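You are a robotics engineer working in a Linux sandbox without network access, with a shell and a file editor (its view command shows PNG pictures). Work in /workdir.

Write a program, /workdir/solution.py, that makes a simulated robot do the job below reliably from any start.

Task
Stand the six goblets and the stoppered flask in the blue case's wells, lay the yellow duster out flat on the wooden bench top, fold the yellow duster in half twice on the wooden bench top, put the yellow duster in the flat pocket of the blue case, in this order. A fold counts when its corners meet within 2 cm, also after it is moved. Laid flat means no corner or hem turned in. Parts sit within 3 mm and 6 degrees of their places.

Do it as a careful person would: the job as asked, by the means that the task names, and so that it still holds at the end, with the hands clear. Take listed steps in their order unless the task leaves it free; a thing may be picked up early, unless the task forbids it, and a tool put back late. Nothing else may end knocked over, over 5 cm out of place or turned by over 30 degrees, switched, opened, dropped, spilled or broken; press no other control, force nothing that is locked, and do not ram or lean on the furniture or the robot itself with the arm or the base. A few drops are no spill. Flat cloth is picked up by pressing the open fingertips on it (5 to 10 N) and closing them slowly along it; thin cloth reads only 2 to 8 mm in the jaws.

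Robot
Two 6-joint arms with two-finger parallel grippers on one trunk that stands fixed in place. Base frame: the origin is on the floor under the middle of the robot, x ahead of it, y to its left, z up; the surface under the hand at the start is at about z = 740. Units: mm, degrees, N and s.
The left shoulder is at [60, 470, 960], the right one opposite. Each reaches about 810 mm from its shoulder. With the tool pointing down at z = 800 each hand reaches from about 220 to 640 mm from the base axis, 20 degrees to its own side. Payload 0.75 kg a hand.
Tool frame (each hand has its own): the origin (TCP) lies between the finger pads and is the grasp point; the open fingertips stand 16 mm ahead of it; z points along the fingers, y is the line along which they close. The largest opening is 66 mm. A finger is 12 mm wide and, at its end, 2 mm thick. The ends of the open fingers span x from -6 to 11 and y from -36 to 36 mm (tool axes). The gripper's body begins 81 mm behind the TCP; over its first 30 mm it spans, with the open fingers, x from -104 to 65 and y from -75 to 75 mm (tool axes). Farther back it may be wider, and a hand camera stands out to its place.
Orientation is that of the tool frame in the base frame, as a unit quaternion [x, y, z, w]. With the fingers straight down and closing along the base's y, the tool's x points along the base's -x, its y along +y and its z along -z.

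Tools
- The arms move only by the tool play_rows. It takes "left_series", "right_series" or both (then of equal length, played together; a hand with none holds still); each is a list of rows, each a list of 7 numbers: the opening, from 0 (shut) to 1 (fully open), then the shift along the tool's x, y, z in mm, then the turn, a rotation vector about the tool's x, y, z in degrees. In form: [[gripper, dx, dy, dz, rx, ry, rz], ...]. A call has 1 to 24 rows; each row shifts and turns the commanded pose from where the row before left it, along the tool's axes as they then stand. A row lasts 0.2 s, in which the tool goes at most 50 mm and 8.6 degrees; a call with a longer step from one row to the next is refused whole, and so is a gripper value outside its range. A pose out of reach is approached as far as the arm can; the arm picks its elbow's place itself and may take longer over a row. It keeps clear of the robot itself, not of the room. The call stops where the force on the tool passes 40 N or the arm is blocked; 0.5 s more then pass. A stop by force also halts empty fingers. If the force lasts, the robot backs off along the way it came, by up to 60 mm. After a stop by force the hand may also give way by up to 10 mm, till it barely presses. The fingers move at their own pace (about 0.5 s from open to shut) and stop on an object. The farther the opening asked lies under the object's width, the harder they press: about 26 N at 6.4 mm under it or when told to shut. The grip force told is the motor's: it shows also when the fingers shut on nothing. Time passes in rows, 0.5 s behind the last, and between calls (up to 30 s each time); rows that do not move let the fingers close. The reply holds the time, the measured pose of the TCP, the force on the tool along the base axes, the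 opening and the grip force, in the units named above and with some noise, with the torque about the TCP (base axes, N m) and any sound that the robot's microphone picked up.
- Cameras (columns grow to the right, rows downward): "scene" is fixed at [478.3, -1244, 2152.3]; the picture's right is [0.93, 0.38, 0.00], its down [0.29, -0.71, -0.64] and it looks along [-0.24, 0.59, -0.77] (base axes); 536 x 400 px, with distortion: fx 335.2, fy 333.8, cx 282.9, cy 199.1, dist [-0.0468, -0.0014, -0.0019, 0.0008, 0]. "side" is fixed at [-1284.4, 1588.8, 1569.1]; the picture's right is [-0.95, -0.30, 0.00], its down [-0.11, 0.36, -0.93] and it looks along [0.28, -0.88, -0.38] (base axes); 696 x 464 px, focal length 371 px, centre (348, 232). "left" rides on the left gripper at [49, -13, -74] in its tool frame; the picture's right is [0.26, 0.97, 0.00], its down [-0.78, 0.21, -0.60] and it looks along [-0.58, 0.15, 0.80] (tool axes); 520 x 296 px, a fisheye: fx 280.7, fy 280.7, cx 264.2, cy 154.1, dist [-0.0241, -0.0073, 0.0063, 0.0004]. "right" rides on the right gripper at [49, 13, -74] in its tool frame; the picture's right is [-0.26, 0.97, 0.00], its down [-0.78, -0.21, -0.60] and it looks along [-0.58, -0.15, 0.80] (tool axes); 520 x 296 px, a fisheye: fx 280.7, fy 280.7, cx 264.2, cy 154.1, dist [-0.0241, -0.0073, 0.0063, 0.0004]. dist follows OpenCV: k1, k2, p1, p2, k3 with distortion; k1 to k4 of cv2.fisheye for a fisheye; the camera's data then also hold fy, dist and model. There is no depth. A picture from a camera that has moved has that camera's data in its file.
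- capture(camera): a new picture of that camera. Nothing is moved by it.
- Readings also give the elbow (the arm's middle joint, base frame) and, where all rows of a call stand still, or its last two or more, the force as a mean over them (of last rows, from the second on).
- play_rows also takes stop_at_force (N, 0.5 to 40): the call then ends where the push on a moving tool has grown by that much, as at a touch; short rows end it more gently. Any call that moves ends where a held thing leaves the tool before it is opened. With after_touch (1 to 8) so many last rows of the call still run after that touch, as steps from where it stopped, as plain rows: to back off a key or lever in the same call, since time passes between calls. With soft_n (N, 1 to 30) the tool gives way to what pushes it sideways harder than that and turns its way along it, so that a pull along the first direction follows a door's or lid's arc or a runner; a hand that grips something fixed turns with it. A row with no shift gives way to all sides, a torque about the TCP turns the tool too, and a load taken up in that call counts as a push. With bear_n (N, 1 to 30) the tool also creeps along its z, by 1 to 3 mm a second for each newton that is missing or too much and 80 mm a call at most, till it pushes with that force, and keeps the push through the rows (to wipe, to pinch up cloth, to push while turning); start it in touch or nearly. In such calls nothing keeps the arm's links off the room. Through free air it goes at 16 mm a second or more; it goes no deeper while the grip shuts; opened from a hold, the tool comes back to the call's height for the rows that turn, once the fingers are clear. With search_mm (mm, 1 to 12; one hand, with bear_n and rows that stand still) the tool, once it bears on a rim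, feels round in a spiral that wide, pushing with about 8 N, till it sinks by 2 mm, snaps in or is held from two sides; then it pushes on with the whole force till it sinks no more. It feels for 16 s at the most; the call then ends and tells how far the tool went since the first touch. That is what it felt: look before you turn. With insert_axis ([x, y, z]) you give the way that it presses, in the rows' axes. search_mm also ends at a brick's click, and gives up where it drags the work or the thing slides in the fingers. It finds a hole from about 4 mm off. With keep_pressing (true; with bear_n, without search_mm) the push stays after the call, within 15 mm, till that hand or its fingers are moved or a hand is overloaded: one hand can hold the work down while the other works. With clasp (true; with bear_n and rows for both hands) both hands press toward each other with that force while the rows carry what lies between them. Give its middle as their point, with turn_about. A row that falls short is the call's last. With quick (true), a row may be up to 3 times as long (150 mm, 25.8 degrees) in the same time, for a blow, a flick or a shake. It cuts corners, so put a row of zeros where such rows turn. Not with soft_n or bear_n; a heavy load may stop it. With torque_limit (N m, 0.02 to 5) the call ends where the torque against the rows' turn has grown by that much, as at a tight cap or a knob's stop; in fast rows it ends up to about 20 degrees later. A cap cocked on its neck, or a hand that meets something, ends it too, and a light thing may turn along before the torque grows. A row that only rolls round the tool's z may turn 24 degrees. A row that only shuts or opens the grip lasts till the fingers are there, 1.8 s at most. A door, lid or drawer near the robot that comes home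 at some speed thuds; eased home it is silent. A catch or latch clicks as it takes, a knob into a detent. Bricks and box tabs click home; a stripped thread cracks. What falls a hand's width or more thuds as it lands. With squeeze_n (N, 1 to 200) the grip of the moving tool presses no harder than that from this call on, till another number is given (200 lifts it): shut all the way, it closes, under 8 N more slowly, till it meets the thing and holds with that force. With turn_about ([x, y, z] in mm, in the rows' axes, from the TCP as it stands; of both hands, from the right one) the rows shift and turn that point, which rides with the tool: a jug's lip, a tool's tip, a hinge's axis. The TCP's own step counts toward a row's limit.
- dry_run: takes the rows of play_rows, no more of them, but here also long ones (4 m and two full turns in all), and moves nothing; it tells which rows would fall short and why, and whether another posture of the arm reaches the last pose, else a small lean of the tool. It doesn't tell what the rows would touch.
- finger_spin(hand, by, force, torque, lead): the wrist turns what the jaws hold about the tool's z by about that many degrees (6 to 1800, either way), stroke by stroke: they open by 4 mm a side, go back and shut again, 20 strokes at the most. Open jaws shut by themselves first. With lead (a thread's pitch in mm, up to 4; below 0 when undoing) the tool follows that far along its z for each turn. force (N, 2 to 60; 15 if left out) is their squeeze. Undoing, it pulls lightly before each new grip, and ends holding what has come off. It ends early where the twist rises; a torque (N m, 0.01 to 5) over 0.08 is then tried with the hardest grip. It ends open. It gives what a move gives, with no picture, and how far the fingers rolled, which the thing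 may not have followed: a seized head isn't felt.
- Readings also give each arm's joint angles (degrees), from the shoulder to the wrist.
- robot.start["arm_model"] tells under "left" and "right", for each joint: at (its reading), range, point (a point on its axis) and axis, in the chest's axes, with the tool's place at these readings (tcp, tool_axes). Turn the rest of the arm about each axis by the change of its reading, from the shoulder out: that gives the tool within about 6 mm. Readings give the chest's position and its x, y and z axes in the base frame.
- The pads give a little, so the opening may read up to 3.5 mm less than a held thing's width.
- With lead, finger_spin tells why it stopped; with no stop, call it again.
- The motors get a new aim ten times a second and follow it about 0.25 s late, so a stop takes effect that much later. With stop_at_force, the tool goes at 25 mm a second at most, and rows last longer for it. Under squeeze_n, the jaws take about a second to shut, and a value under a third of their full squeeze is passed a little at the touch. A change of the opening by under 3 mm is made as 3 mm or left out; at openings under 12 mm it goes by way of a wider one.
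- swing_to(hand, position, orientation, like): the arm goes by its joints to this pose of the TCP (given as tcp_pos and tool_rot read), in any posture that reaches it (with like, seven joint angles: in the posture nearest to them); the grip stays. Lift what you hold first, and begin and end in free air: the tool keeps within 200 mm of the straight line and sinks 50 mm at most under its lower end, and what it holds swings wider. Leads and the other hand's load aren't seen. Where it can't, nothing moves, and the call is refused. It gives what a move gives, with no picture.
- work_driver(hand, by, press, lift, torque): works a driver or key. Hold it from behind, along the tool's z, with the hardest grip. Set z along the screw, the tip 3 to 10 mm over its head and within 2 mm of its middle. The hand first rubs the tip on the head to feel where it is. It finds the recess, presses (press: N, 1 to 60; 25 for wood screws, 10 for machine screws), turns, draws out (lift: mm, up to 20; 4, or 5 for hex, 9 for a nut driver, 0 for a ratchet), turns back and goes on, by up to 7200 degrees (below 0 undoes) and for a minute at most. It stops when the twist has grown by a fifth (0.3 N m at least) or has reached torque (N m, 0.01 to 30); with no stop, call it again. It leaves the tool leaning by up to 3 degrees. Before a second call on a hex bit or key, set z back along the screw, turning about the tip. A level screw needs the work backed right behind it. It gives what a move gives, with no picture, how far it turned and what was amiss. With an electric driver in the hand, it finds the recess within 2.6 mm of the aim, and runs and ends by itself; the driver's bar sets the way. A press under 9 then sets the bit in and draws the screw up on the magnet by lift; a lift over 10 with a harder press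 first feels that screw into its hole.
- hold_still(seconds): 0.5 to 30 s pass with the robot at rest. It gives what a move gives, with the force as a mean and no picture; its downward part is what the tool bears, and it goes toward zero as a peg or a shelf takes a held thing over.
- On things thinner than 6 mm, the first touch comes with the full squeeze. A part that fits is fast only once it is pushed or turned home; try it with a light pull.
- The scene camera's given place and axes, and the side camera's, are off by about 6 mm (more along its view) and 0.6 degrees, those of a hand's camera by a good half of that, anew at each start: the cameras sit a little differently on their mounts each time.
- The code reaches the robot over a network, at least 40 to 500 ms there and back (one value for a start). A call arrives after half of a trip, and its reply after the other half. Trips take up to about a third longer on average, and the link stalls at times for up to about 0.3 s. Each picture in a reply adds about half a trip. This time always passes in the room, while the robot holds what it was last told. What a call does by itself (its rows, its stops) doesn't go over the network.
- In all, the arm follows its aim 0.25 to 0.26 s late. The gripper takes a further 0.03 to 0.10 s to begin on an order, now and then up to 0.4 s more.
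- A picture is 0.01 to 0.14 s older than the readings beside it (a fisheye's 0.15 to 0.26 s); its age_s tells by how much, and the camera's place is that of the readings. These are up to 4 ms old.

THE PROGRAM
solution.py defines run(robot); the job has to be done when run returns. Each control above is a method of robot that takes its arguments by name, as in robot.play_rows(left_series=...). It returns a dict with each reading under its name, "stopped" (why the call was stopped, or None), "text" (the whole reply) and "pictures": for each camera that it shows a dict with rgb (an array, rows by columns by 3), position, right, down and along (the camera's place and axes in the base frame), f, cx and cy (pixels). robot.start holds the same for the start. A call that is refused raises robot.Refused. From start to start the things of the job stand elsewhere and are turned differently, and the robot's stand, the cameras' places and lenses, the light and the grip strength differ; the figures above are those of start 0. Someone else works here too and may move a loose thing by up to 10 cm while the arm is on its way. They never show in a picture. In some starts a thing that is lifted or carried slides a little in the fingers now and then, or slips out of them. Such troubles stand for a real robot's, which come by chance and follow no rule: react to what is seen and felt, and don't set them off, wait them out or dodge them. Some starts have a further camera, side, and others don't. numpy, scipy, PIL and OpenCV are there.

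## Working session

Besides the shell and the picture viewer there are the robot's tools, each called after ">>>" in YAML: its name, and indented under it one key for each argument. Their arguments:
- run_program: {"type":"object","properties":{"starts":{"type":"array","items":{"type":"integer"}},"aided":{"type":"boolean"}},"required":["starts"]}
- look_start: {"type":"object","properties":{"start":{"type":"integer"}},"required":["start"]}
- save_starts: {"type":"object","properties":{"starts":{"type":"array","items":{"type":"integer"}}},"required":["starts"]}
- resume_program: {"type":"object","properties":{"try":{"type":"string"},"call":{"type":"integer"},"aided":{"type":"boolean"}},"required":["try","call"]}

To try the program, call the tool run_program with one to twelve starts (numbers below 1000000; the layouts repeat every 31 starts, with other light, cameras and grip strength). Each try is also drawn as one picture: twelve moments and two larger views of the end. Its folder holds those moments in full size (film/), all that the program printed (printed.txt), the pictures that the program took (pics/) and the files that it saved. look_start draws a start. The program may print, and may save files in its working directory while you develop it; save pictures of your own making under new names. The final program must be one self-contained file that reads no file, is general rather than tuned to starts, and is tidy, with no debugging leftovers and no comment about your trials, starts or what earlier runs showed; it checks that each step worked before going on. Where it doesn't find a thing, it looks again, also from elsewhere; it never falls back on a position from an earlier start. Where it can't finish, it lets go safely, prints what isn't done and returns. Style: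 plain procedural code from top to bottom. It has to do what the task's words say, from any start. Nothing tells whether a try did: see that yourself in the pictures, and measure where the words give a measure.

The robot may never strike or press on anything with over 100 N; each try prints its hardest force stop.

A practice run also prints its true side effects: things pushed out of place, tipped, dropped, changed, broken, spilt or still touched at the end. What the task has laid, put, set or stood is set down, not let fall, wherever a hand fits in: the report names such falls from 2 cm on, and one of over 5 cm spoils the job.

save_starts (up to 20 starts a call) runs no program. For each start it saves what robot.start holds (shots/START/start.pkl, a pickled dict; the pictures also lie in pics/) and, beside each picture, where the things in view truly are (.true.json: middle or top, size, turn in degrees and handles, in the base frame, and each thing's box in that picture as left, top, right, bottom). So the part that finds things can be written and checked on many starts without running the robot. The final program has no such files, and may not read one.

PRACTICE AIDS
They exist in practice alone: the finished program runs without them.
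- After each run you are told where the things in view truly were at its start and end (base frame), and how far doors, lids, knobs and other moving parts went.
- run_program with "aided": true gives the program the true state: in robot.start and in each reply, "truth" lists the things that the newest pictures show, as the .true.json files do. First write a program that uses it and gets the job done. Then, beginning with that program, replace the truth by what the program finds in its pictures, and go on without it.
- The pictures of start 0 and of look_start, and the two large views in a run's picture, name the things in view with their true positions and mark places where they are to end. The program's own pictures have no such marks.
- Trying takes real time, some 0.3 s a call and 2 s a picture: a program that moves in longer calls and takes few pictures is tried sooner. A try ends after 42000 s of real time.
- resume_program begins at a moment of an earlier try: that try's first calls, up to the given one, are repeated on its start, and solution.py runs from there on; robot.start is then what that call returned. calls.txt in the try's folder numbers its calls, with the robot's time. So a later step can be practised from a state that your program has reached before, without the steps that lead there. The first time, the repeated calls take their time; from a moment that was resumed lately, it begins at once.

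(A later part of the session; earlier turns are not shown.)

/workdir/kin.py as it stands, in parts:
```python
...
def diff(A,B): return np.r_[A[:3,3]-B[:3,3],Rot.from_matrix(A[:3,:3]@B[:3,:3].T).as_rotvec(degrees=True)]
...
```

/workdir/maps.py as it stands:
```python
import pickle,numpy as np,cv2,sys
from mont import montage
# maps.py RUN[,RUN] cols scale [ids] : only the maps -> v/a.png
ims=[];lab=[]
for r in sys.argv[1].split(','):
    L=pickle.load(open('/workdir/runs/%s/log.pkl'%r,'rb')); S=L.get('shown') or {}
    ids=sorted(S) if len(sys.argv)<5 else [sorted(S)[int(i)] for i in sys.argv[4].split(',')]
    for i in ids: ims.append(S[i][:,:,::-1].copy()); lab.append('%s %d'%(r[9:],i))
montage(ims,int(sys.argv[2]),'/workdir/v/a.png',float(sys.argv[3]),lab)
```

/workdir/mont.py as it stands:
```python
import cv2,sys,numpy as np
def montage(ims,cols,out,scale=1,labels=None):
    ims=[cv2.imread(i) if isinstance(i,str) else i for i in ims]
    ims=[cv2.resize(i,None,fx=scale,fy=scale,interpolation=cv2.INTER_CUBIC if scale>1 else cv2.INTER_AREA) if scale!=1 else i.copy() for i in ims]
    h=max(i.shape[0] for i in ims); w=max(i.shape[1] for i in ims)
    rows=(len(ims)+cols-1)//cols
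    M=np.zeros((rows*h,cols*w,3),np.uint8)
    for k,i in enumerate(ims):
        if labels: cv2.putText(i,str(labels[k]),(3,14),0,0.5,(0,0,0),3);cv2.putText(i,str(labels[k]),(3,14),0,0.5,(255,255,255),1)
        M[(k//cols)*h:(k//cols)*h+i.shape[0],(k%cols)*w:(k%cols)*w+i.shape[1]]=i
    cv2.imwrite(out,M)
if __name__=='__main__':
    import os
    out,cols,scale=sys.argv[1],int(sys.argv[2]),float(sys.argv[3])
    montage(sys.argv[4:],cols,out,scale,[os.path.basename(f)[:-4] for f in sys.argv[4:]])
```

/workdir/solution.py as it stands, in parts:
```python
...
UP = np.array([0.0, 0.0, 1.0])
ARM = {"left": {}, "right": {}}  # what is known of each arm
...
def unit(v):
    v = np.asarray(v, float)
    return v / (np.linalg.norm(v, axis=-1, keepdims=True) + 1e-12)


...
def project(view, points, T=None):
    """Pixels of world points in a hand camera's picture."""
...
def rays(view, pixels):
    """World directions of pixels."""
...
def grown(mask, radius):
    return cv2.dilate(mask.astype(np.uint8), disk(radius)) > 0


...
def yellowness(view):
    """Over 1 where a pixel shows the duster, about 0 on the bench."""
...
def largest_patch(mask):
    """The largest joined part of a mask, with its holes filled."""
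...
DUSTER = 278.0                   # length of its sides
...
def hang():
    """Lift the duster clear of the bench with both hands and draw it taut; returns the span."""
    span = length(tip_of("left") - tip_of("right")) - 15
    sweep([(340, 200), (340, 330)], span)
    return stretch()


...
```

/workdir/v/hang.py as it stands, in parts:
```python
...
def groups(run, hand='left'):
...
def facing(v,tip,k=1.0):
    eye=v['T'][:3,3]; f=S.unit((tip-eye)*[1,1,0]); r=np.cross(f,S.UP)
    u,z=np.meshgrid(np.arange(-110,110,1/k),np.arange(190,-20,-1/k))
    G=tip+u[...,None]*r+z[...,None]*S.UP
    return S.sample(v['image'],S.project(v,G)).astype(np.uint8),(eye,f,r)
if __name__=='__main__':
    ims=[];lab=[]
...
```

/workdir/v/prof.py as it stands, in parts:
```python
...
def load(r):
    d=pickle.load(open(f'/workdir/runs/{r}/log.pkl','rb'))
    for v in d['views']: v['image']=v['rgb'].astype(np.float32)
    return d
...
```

View /workdir/v/a.png

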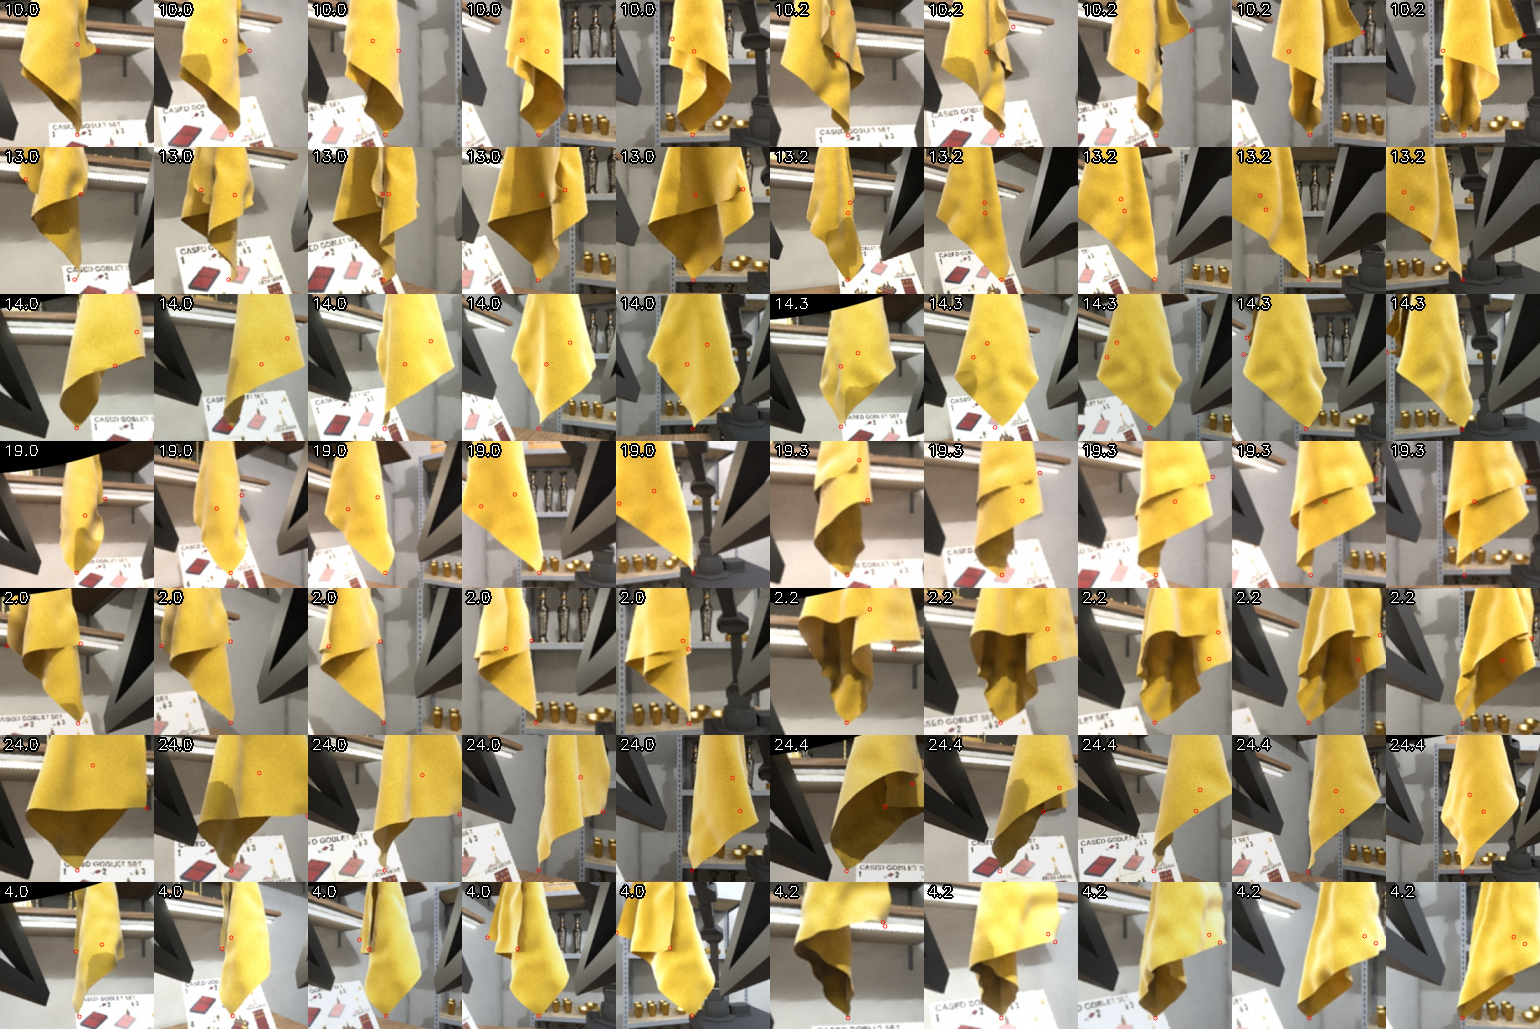

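```bash
cd /workdir && ls runs/079_start19/pics | sed -n '100,112p'; python3 - <<'E'
import pickle,numpy as np,cv2,glob
from mont import montage
ims=[];lab=[]
for run,n in (('19',499),('2',296),('13',365),('14',578),('2',767)):
    L=pickle.load(open('runs/079_start%s/log.pkl'%run,'rb'))
    k=sum(1 for c in L['calls'] if c[1]=='capture' and c[0]<=n)
    fs=sorted(glob.glob('runs/079_start%s/pics/*.png'%run))
    f=[f for f in fs if '_scene' in f]
    ks=sum(1 for c in L['calls'] if c[1]=='capture' and c[2]['camera']=='scene' and c[0]<=n)
    print(run,k,ks,len(f),f[:2])
    try:
        im=cv2.imread(f[ks if f[0].split('/')[-1].startswith('000') else ks-1]); ims.append(cv2.resize(im[70:230,230:400],None,fx=2,fy=2,interpolation=cv2.INTER_CUBIC)); lab.append(run+' hung')
    except Exception as e: print(e)
for run,i in (('19',122),('19',125),('2',89),('2',93),('2',102)):
    L=pickle.load(open('runs/079_start%s/log.pkl'%run,'rb'))
    v=L['views'][i]; print(run,i,[t['own_corners'] for t in v['truth'] if t['name']=='yellow duster'])
    im=L['shown'][i][:,:,::-1].astype(np.float32); g=im.mean(2); d=g-cv2.GaussianBlur(g,(0,0),6); d=cv2.GaussianBlur(d,(0,0),1)
    ims.append(cv2.resize(np.repeat(np.clip(128+20*d,0,255)[...,None],3,2).astype(np.uint8),(340,320))); lab.append('%s %d'%(run,i))
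montage(ims,5,'v/a.png',0.9,lab)
E
```

```text
170_right.png
172_right.json
172_right.png
174_right.json
174_right.png
176_right.json
176_right.png
181_right.json
181_right.png
186_right.json
186_right.png
192_right.json
192_right.png
19 138 19 20 ['runs/079_start19/pics/000_scene.png', 'runs/079_start19/pics/318_scene.png']
2 91 6 44 ['runs/079_start2/pics/000_scene.png', 'runs/079_start2/pics/1051_scene.png']
13 103 11 26 ['runs/079_start13/pics/000_scene.png', 'runs/079_start13/pics/263_scene.png']
14 160 28 35 ['runs/079_start14/pics/000_scene.png', 'runs/079_start14/pics/291_scene.png']
2 205 32 44 ['runs/079_start2/pics/000_scene.png', 'runs/079_start2/pics/1051_scene.png']
19 122 [[[589.0, 339.0, 743.0], [332.0, 387.0, 754.0], [265.0, 138.0, 745.0], [529.0, 197.0, 743.0]]]
19 125 [[[587.0, 307.0, 743.0], [330.0, 350.0, 754.0], [267.0, 101.0, 746.0], [531.0, 160.0, 744.0]]]
2 89 [[[212.0, 312.0, 703.0], [234.0, 495.0, 742.0], [496.0, 440.0, 742.0], [451.0, 263.0, 742.0]]]
2 93 [[[277.0, 295.0, 743.0], [349.0, 471.0, 742.0], [601.0, 380.0, 742.0], [532.0, 204.0, 742.0]]]
2 102 [[[488.0, 188.0, 743.0], [298.0, 189.0, 742.0], [292.0, 461.0, 742.0], [482.0, 457.0, 742.0]]]
```

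View /workdir/v/a.png

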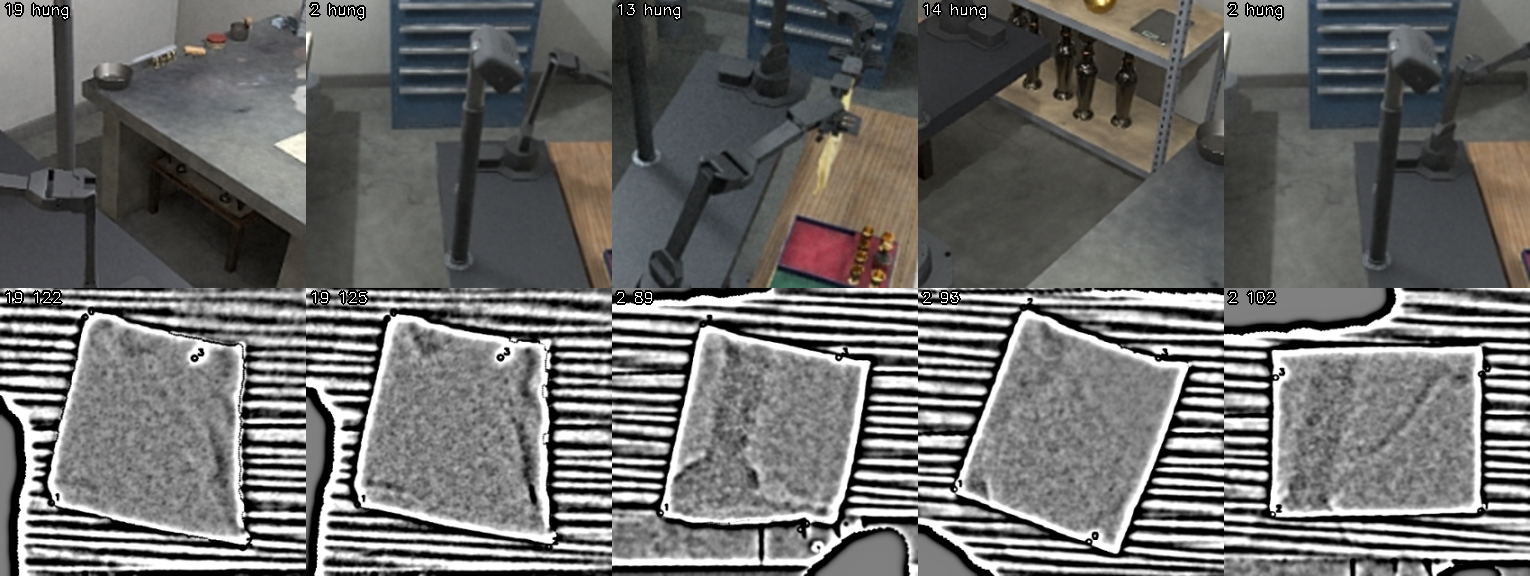

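```bash
cd /workdir && for s in 19:500:623 2:300:446; do IFS=: read r a b <<< "$s"; echo == $r; awk -v a=$a -v b=$b '{n=substr($1,2)+0; if(n>=a&&n<=b)print}' runs/079_start$r/log.txt | grep "drag\|ironed\|edge" | sed 's/\.0\b//g; s/, /,/g; s/ {}//; s/ miss.*//; s/  */ /g; s/top [0-9]* //; s/sides.*//; s/,74[12]\]/]/g; s/^\[[0-9]* [0-9]*s\]//' | cut -c1-110 | head -34; done
```

```text
== 19
 drag [348. 247.] [ 2. 148.] 0
 ironed open 0.78 corners [[487,422,743],[224,445,754],[192,212,718],[437,279,743]] 
 drag [347. 392.] [ 18. 116.] 0
 ironed open 0.78 corners [[505,520,743],[245,567,754],[186,344,717],[441,382,743]] 
 drag [381. 360.] [ 75. -179.] 0
 ironed open 0.83 corners [[577,349,743],[319,393,754],[257,143,745],[520,206,743]] 
 drag [398. 344.] [-38. 157.] 0
 ironed open 0.83 corners [[544,486,743],[288,550,754],[210,303,745],[475,349,743]] 
 drag [389. 348.] [ 45. -193.] 0
 ironed open 0.84 corners [[576,317,743],[318,356,754],[259,106,746],[522,169,744]] 
 drag [397. 307.] [-41. 155.] 0
 ironed open 0.84 corners [[538,456,743],[281,510,754],[213,260,745],[477,312,743]] 
 drag [389. 312.] [ 55. -190.] 0
 ironed open 0.84 corners [[565,301,743],[305,309,754],[275,54,746],[531,142,743]] 
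 drag [390. 268.] [-55. 147.] 0
 ironed open 0.84 corners [[518,430,743],[256,456,754],[214,201,745],[472,275,743]] 
 drag [373. 414.] [ 17. 104.] 0
 ironed open 0.85 corners [[534,507],[275,559,754],[207,310,745],[471,357,743]] 
 drag [394. 340.] [ 57. -182.] 0
 ironed open 0.85 corners [[591,332,743],[334,381,754],[267,132,745],[533,179,744]] 
 drag [405. 326.] [-48. 148.] 0
 ironed open 0.85 corners [[548,457,743],[295,530,754],[207,287,745],[477,311,743]] 
 drag [393. 303.] [ 38. -186.] 0
 ironed open 0.85 corners [[580,285,743],[325,344,754],[248,99,746],[517,130,743]] 
 drag [401. 288.] [-28. 150.] 0
 ironed open 0.85 corners [[556,406,743],[309,495,754],[206,258,745],[476,261,743]] 
 drag [400. 266.] [ 26. -186.] 0
 ironed open 0.85 corners [[573,237,743],[324,312,754],[230,73,746],[501,86,743]] 
== 2
 drag [355. 314.] [ 4. 143.] 0
 ironed open 0.75 corners [[213,287,727],[222,486,734],[492,479],[469,300]] 
 drag [356. 444.] [ 4. 131.] 0
 ironed open 0.75 corners [[219,435,708],[233,626],[501,587,743],[458,411]] 
 drag [353. 420.] [ -1. -151.] 0
 ironed open 0.78 corners [[218,311,703],[241,494],[503,438],[457,261]] 
 drag [413. 419.] [114. 115.] 0
 ironed open 0.81 corners [[293,437],[356,615],[614,539],[550,368]] 
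 drag [453. 387.] [ 15. -158.] 0
 ironed open 0.83 corners [[305,280,743],[367,461],[623,388],[566,210]] 
 drag [449. 400.] [-13. 149.] 0
 ironed open 0.84 corners [[290,438,743],[367,613],[619,509],[540,339]] 
 drag [440. 372.] [ -6. -150.] 0
 ironed open 0.83 corners [[283,293,743],[356,469],[608,378],[538,202]] 
 drag [435. 402.] [ -2. 148.] 0
 ironed open 0.84 corners [[278,443,743],[359,616],[608,509],[526,337]] 
 drag [379. 395.] [ 77. -150.] 60
 drag [474. 439.] [-88. 29.] 36
 drag [354. 366.] [-94. -28.] 19
 over the edge open 0.78 corners [[350,181,743],[219,278,694],[286,510],[456,429]] 
 drag [415. 338.] [125. 0.] 0
 ironed open 0.84 corners [[472,177,743],[299,261],[408,506],[579,426]] 
 drag [372. 347.] [-75. 12.] 0
 ironed open 0.84 corners [[410,189,743],[236,269],[343,518],[514,438]] 
 drag [478. 340.] [119. -7.] 0
 ironed open 0.85 corners [[517,182,743],[344,264],[450,510],[622,432]] 
 drag [448. 350.] [-188. -12.] 4
 over the edge open 0.79 corners [[383,190,743],[221,234,704],[234,488],[422,457]] 
 drag [415. 338.] [125. 0.] 0
 ironed open 0.83 corners [[505,186,743],[316,221],[354,483],[542,454]] 
 drag [512. 322.] [ 97. -17.] 0
 ironed open 0.83 corners [[608,168,743],[418,192],[438,454],[627,438]] 
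 drag [477. 315.] [-146. 9.] 0
 ironed open 0.83 corners [[494,186,743],[304,187],[299,459],[489,455]] 
```

```bash
cd /workdir
cat > v/cone.py <<'E'
import sys,time; sys.path.insert(0,'/workdir'); sys.path.insert(0,'/workdir/v')
from hang import *
from solution import *
HEM = np.arange(-160, 161, 10.0)
LEVELS = np.arange(10, 91, 10.0)
def outline(view, top):
    fingers = ARM[view["hand"]]["fingers"]
    axis = project(view, top - np.arange(60, 420, 20)[:, None] * UP)
    near = cv2.polylines(np.zeros(fingers.shape, np.uint8), [axis.astype(np.int32)], False, 1, 290) > 0
    cloth = largest_patch((yellowness(view) > 0.9) & near & ~fingers)
    pixels = max(cv2.findContours(cloth.astype(np.uint8), cv2.RETR_EXTERNAL, cv2.CHAIN_APPROX_NONE)[0], key=len)[:, 0]
    hidden = grown(np.pad(fingers | ~near, 1, constant_values=True), 4)[pixels[:, 1] + 1, pixels[:, 0] + 1]
    return view["T"][:3, 3], rays(view, gaussian_filter1d(pixels.astype(float), 1.0, axis=0, mode="wrap")), hidden
def upright(sights, eye, tip):
    """Where lines of sight meet the upright plane through `tip` that faces the eye: to the right of it, and above."""
    ahead = unit((tip - eye) * [1, 1, 0])
    points = eye - tip + sights * ((tip - eye) @ ahead / (sights @ ahead))[..., None]
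    return points @ np.cross(ahead, UP), points[..., 2]
def hem_curves(bends, tip, apex):
    reach = np.hypot(DUSTER, DUSTER - np.abs(HEM))
    fan = np.sign(HEM) * (np.pi / 4 - np.arctan(1 - np.abs(HEM) / DUSTER))
    steps = np.diff(fan) * np.exp(1j * np.repeat(bends, 1, -1))
    trail = np.concatenate([0 * steps[..., :1], np.cumsum(steps, -1)], -1)
    trail -= trail[..., len(HEM) // 2, None]
    return apex + reach[:, None] * unit(unit(tip - apex) + np.stack([trail.real, trail.imag, 0 * trail.real], -1))
def fit(g, seed=0):
    tip, top = g['tip'], g['top']; apex = tip + DUSTER * np.sqrt(2) * unit(top - tip)
    data = []
    for eye, sights, hidden in [outline(v, top) for v in g['views']]:
        u, z = upright(sights, eye, tip); edges = np.full((2, len(LEVELS)), np.nan)
        for j, level in enumerate(LEVELS):
            at = np.flatnonzero((np.abs(z - level) < 1.2) & (np.abs(u) < 40 + level))
            for side, k in enumerate((at[u[at].argmin()], at[u[at].argmax()]) if len(at) else ()):
                edges[side, j] = np.nan if hidden[k] else u[k]
        data.append((eye, edges))
    def cost(bends):
        curves, total = hem_curves(bends, tip, apex), 0
        for eye, edges in data:
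            (u, z), (ua, za) = upright(curves - eye, eye, tip), upright(apex - eye, eye, tip)
            at = u[..., None] + (ua - u[..., None]) * (LEVELS - z[..., None]) / (za - z[..., None])
            short = 2.0 * np.maximum(z[..., None] - LEVELS, 0)
            beyond = np.stack([edges[0] - (at + short).min(-2), (at - short).max(-2) - edges[1]])
            beyond = np.nan_to_num(np.where(beyond < 0, beyond * np.interp(LEVELS, (60, 90), (1, 0.3)), beyond))
            total = total + np.log1p((beyond / 5) ** 2).sum((0, -1))
        return total + 6 * (np.diff(bends) ** 2).sum(-1)
    rng = np.random.default_rng(seed); n = len(HEM) - 1
    bends = np.radians(np.arange(0, 360, 15))[:, None] + np.zeros(n)
    for size in np.geomspace(0.5, 0.08, 40):
        kinks = gaussian_filter1d(rng.normal(size=(len(bends), 30, n)) * (rng.random((len(bends), 30, n)) < 0.15), 1.5) * 2 * size
        change = np.cumsum(kinks, -1); change -= np.take_along_axis(change, rng.integers(8, n - 8, (len(bends), 30, 1)), -1)
        change += rng.normal(size=(len(bends), 30, 1)) * size * 0.4; change[:, 0] = 0
        trials = bends[:, None] + change; costs = cost(trials)
        bends = trials[np.arange(len(bends)), costs.argmin(1)]
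    order = np.argsort(costs.min(1))
    return hem_curves(bends[order], tip, apex), costs.min(1)[order]
if __name__ == '__main__':
    ims=[];lab=[]
    for run in sys.argv[1:]:
        run,idx=run.split(':'); G=groups('079_start'+run)
        for i in idx.split(','):
            g=G[int(i)]; t=time.time(); C,c=fit(g); print(run,i,c[:8].round(0),round(time.time()-t,1))
            for v in g['views'][::2]:
                im,(eye,f,r)=facing(v,g['tip'],1.5); im=im.copy()
                u,z=upright(C[0]-eye,eye,g['tip'])
                for s,a,b in zip(HEM,u,z): cv2.circle(im,(int(1.5*(a+110)),int(1.5*(190-b))),2 if abs(s)==90 else 1,(255,0,0) if s<0 else (0,0,255),-1)
                ims.append(im[60:,30:-30,::-1].copy()); lab.append('%s.%s'%(run,i))
            im=np.full((255,270,3),255,np.uint8); eye=g['views'][2]['T'][:3,3]; f=unit((g['tip']-eye)*[1,1,0]); r=np.cross(f,UP)
            for k in range(5,-1,-1):
                P=np.c_[135+1.3*(C[k]-g['tip'])@r,128-1.3*(C[k]-g['tip'])@f].astype(np.int32)
                if c[k]<c[0]+8: cv2.polylines(im,[P],False,(0,0,0) if k==0 else (170,170,170),1); [cv2.circle(im,tuple(map(int,P[j])),2,(0,0,255),-1) for j in (7,25)]
            cv2.circle(im,(135,128),3,(0,160,0),-1); ims.append(im); lab.append('top')
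    montage(ims,8,'/workdir/v/a.png',0.7,lab)
E
python3 v/cone.py 10:0,2 13:0,2 14:0,3 19:0,3 2:0,2 24:0,4 4:0,2
```

```text
10 0 [29. 30. 31. 31. 32. 33. 34. 34.] 0.9
10 2 [40. 43. 48. 49. 50. 50. 50. 51.] 0.9
13 0 [38. 38. 38. 39. 40. 41. 41. 41.] 0.9
13 2 [46. 47. 48. 48. 49. 51. 51. 52.] 0.9
14 0 [66. 67. 68. 68. 69. 69. 69. 69.] 1.0
14 3 [70. 71. 71. 72. 72. 72. 72. 72.] 1.0
19 0 [41. 41. 41. 41. 41. 41. 42. 42.] 0.9
19 3 [90. 90. 90. 90. 92. 92. 92. 92.] 1.0
2 0 [37. 37. 37. 37. 38. 38. 38. 38.] 0.9
2 2 [55. 55. 56. 56. 57. 57. 57. 57.] 0.9
24 0 [83. 83. 84. 84. 84. 84. 84. 84.] 0.9
24 4 [32. 33. 33. 33. 34. 34. 34. 35.] 0.9
4 0 [47. 47. 48. 48. 48. 49. 49. 49.] 0.9
4 2 [46. 47. 50. 50. 51. 51. 51. 51.] 1.0
```

View /workdir/v/a.png

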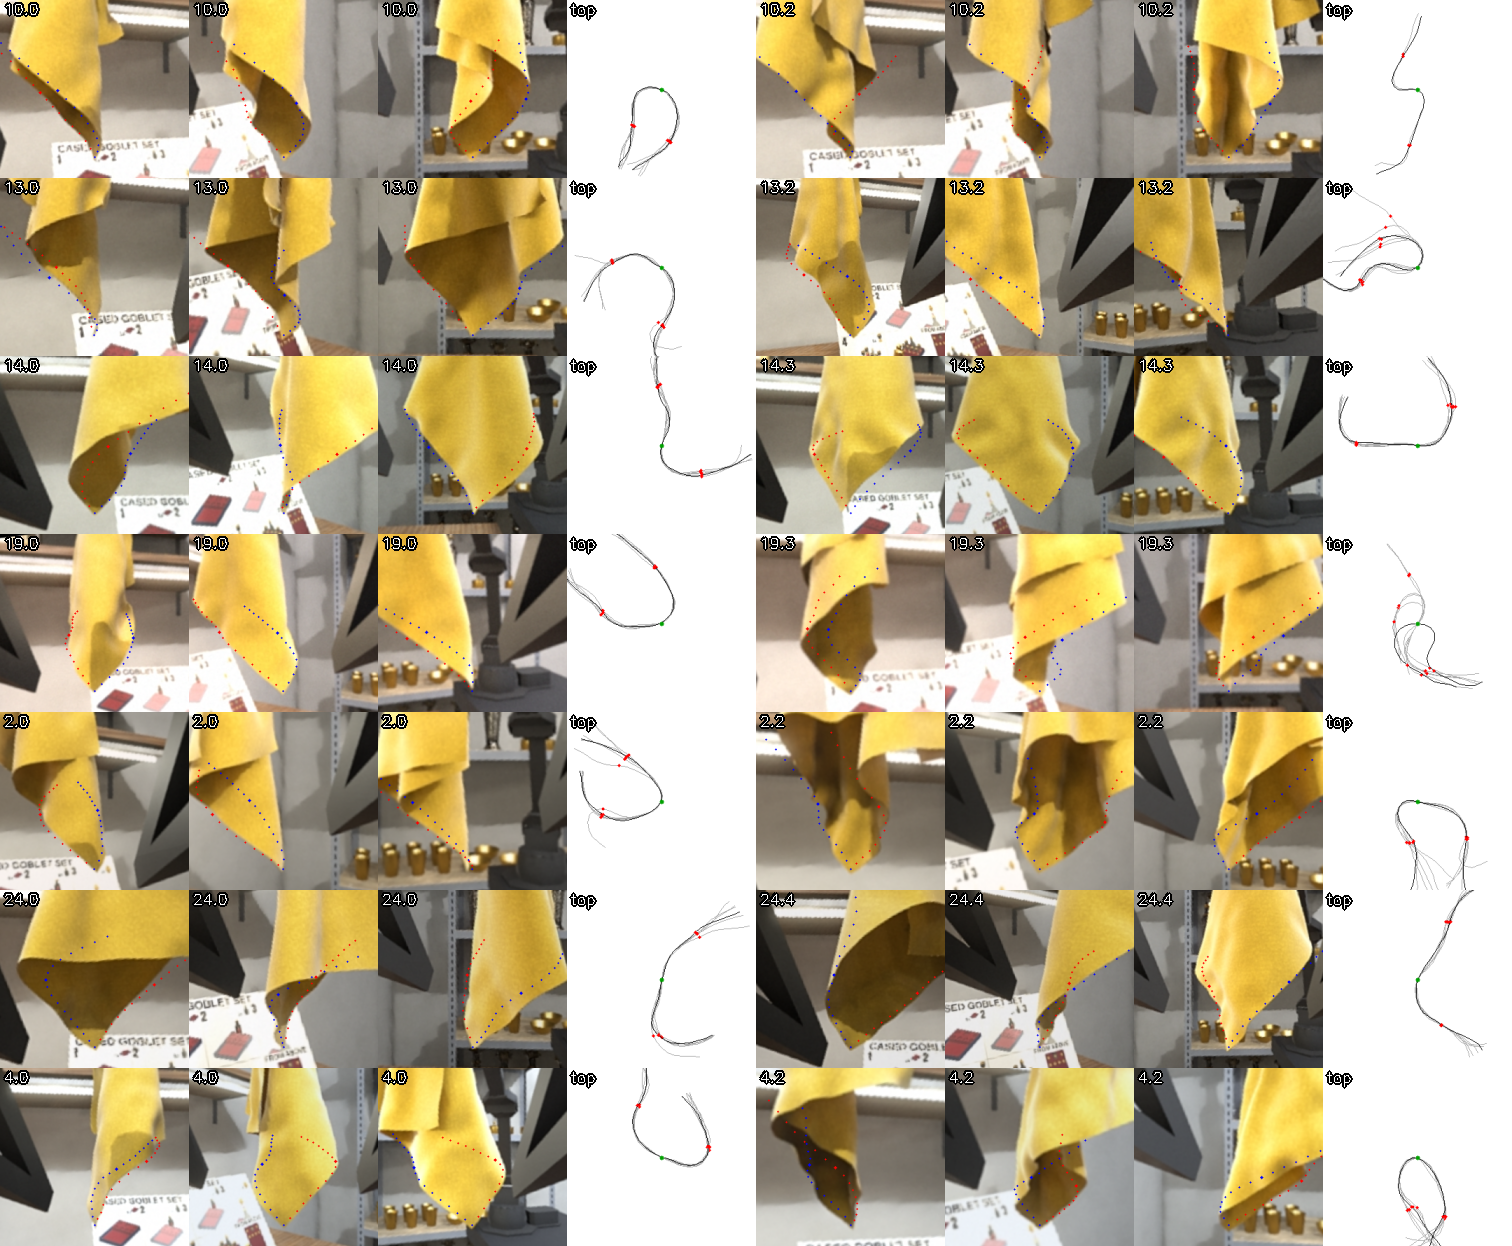

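```bash
cd /workdir && grep -h "apex" runs/079_start24/log.txt runs/079_start4/log.txt runs/079_start10/log.txt | cut -c1-80; grep -v "case [0-9]\|MARK" runs/079_start9/log.txt | sed -n '/SET DONE/,$p' | cut -c1-200 | head -22; cat v/fake.py; cat src/c_room.py | sed -n '40,78p'; python3 maps.py 079_start9 4 0.6
```

```text
[275 542s] apex [286. 355.] -75 slack 6.6
[329 659s] apex [289. 299.] -63 slack 4.7
[382 774s] apex [284. 300.] -63 slack 4.8
[436 892s] apex [292. 304.] -66 slack 3.5
[512 1063s] apex [278. 322.] -63 slack 0.9
[597 1268s] apex [284. 326.] -63 slack 1.0
[292 559s] apex [296. 253.] -54 slack 1.1
[483 949s] apex [303. 286.] -63 slack 1.7
[493 969s] apex [308. 284.] -63 slack 1.7
[573 1144s] apex [286. 255.] -57 slack 2.4
[583 1164s] apex [289. 255.] -57 slack 3.1
[646 1302s] apex [291. 243.] -54 slack 2.0
[700 1420s] apex [295. 256.] -60 slack 3.5
[754 1534s] apex [294. 255.] -54 slack 2.2
[389 776s] apex [341. 302.] -57 slack 27.3
[455 912s] apex [310. 262.] -57 slack 1.7
[533 1090s] apex [315. 314.] -75 slack 1.3
[217 407s] SET DONE
[220 414s] map view 70 n 5 area 21512.0 open 0.28
[220 414s] flat? 21512 sides [142. 215. 175. 130.] dents [10.4  7.8 32.1 36.9] hollow 36.3 doubt 0
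[220 414s] SPREAD
[225 426s] pinch left [575. 500. 744.] yaw 70 tilt 0 down [ 0.6  1.3 -2.4  0.1 -0.4  0.3] [-4.1 -0.1 10. ]
[228 433s]  width 0.0
[228 433s] MISHAP a pinch missed
[229 433s] mishap open 0.3 top 797.0 corners [[469.0, 376.0, 741.0], [448.0, 437.0, 766.0], [605.0, 552.0, 741.0], [584.0, 382.0, 741.0]] sides [69, 195, 172, 115, 222, 149] {}
[236 446s] map view 71 n 1 area 22160.0 open 0.3
[236 446s] flat? 22160 sides [146. 181. 131. 240.] dents [20.7 65.7  9.1 19.9] hollow 43.9 doubt 0
[236 446s] SPREAD
[240 455s] pinch left [584. 503. 744.] yaw -64 tilt 0 down [ 0.7 -0.2 -2.3 -0.  -0.   0. ] [-4.9  0.1  9.7]
[243 472s]  width 0.0
[243 472s] MISHAP a pinch missed
[244 472s] mishap open 0.31 top 796.0 corners [[459.0, 376.0, 744.0], [451.0, 442.0, 760.0], [618.0, 558.0, 741.0], [603.0, 384.0, 741.0]] sides [68, 205, 175, 144, 242, 163] {}
[253 488s] map view 73 n 2 area 24424.0 open 0.31
[253 488s] flat? 24424 sides [192. 259. 130. 236.] dents [  8.7 130.5  14.3  16. ] hollow 61.8 doubt 0
[253 488s] SPREAD
[257 497s] pinch left [543. 427. 744.] yaw -49 tilt 0 down [ 2.   0.4 -0.8 -0.2 -0.2  0. ] [-2.6  0.2  8.7]
[260 504s]  width 0.0
[260 504s] MISHAP a pinch missed
[261 504s] mishap open 0.32 top 777.0 corners [[460.0, 388.0, 741.0], [464.0, 451.0, 757.0], [627.0, 563.0, 741.0], [608.0, 387.0, 741.0]] sides [65, 198, 177, 148, 242, 158] {}
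from t1 import *
class Fake:
    class Refused(Exception): pass
    def __init__(s): s.T={h:chain(h,ARM[h]["q"])[0] for h in ARM}; s.q={h:ARM[h]["q"].copy() for h in ARM}; s.w={h:ARM[h]["width"] for h in ARM}; s.least=999; s.rows=0
    def reply(s):
        r=dict(stopped=None,text="")
        for h in ARM:
            q=s.q[h]; r[h+"_tcp_pos"]=s.T[h][:3,3]; r[h+"_tool_rot"]=Rotation.from_matrix(s.T[h][:3,:3]).as_quat()
            r[h+"_joint angles"]=[q[0],q[1],0,*q[2:]]; r[h+"_grip_width"]=s.w[h]; r[h+"_torque"]=r[h+"_contact_force"]=np.zeros(3)
        return r
    def play_rows(s,**k):
        for i in range(max(len(k.get(h+"_series",[])) for h in ARM)):
            if i%2: s.apart=min(getattr(s,'apart',999),cdist(*[carry(true_tool(h,s.q[h]),np.vstack([finger_points(s.w[h]),BODY[h]])[::3]) for h in ARM]).min())
            for h,row in [(h,k[h+"_series"][i]) for h in ARM if h+"_series" in k]:
                s.T[h]=s.T[h]@pose(row[1:4],spin(row[4:])); q=joints_for(h,s.T[h],s.q[h]); s.rows+=1
                if q is None: print("  out of reach",h,s.T[h][:3,3].round()); continue
                if np.abs(q-s.q[h]).max()>40: print("  jump",h,s.q[h].round(),q.round())
                s.q[h]=q; s.w[h]=max(row[0]*66,2); s.least=min(s.least,clearance(h,true_tool(h,q),s.w[h]))
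        return s.reply()
    def swing_to(s,hand,position,orientation,like):
        s.T[hand]=pose(position,Rotation.from_quat(orientation).as_matrix()); s.q[hand]=joints_for(hand,s.T[hand],s.q[hand]); return s.reply()
    def capture(s,**k): return {}
def fake(run):
    d=setup(run); S.dev_mark=S.dev_report=lambda *a:None; S.dev_now=lambda *a:np.zeros((4,3))
    for h in ARM: ARM[h]["lag"]*=0; ARM[h]["command"]=chain(h,ARM[h]["q"])[0]
    WORLD["robot"]=f=Fake(); WORLD["bench end"]=carry(WORLD["board"],[-45,727,0])[1]
    WORLD["rods"] = [(carry(WORLD["case"], (x, y, POCKET)), carry(WORLD["case"], (x, y, 885 if radius > 20 else 830)), radius + 3) for x, y, radius in WELLS]
    return f
def put(hand,T,grip=0.0,near=USUAL):
    f=WORLD["robot"]; q=true_joints(hand,T,near); ARM[hand].update(q=q,command=chain(hand,q)[0],grip=grip,width=max(grip,2)); f.T[hand]=chain(hand,q)[0]; f.q[hand]=q; f.w[hand]=max(grip,2)
def attempt(name,fn):
    f=WORLD["robot"]; f.least=f.apart=999; f.rows=0
    try: fn(); print(name,"ok least",round(f.least),"apart",round(f.apart),"rows",f.rows)
    except (Mishap,GiveUp) as e: print(name,"FAILS",e,[l.strip()[-40:] for l in traceback.format_exc().splitlines() if "line" in l and "solution" in l])


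def rod_distance(points, a, b, radius):
    """Distance from a cylinder with the axis from a to b."""
    axis, offset = unit(np.subtract(b, a)), points - np.asarray(a)
    along = offset @ axis
    out = np.stack([np.linalg.norm(offset - along[:, None] * axis, axis=1) - radius,
                    np.maximum(-along, along - length(np.subtract(b, a)))], 1)
    return np.linalg.norm(np.maximum(out, 0), axis=1) + np.minimum(out.max(1), 0)


def case_distance(points):
    """Distance from the case's walls and insert, from the board and from the room behind it where the leaflet leans."""
    p, b = (carry(inverse(WORLD[frame]), points) for frame in ("case", "board"))
    boxes = [((-155, -100, 700), (155, 100, POCKET)), ((30, -100, 700), (155, 100, INSERT)),
             ((-155, -100, 700), (-151, 100, RIM)), ((151, -100, 700), (155, 100, RIM)),
             ((-155, -100, 700), (155, -96, RIM)), ((-155, 96, 700), (155, 100, RIM))]
    board = box_distance(b, (-165, -293, 700), (165, 107, BOARD))
    leaflet = np.maximum(200 + 0.45 * (b[:, 2] - BENCH) - b[:, 0], np.abs(b[:, 1] + 93) - 225)
    return np.min([box_distance(p, low, high) for low, high in boxes] + [board, leaflet], axis=0)


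def clearance(hand, T, width, rods=None):
    """How far the gripper at T stays from the case and from the things (rods) that stand about."""
    body = carry(T, BODY[hand])
    points = np.vstack([carry(T, finger_points(width)), body])
    low = points[points[:, 2] < 960]
    room = body[:, 2].min() - BENCH
    if len(low):
        room = min([room, case_distance(low).min(), box_distance(low, *PLATE).min()]
                   + [rod_distance(low, *rod).min() for rod in (WORLD.get("rods", []) if rods is None else rods)])
    return float(room)


def hands_apart(hand, T):
    """How far the open gripper at T stays from the other one."""
    other = OTHER[hand]
    return cdist(carry(T, np.vstack([finger_points(FULL), BODY[hand]])),
                 carry(tool(other), np.vstack([finger_points(ARM[other]["width"]), BODY[other]]))).min()
```

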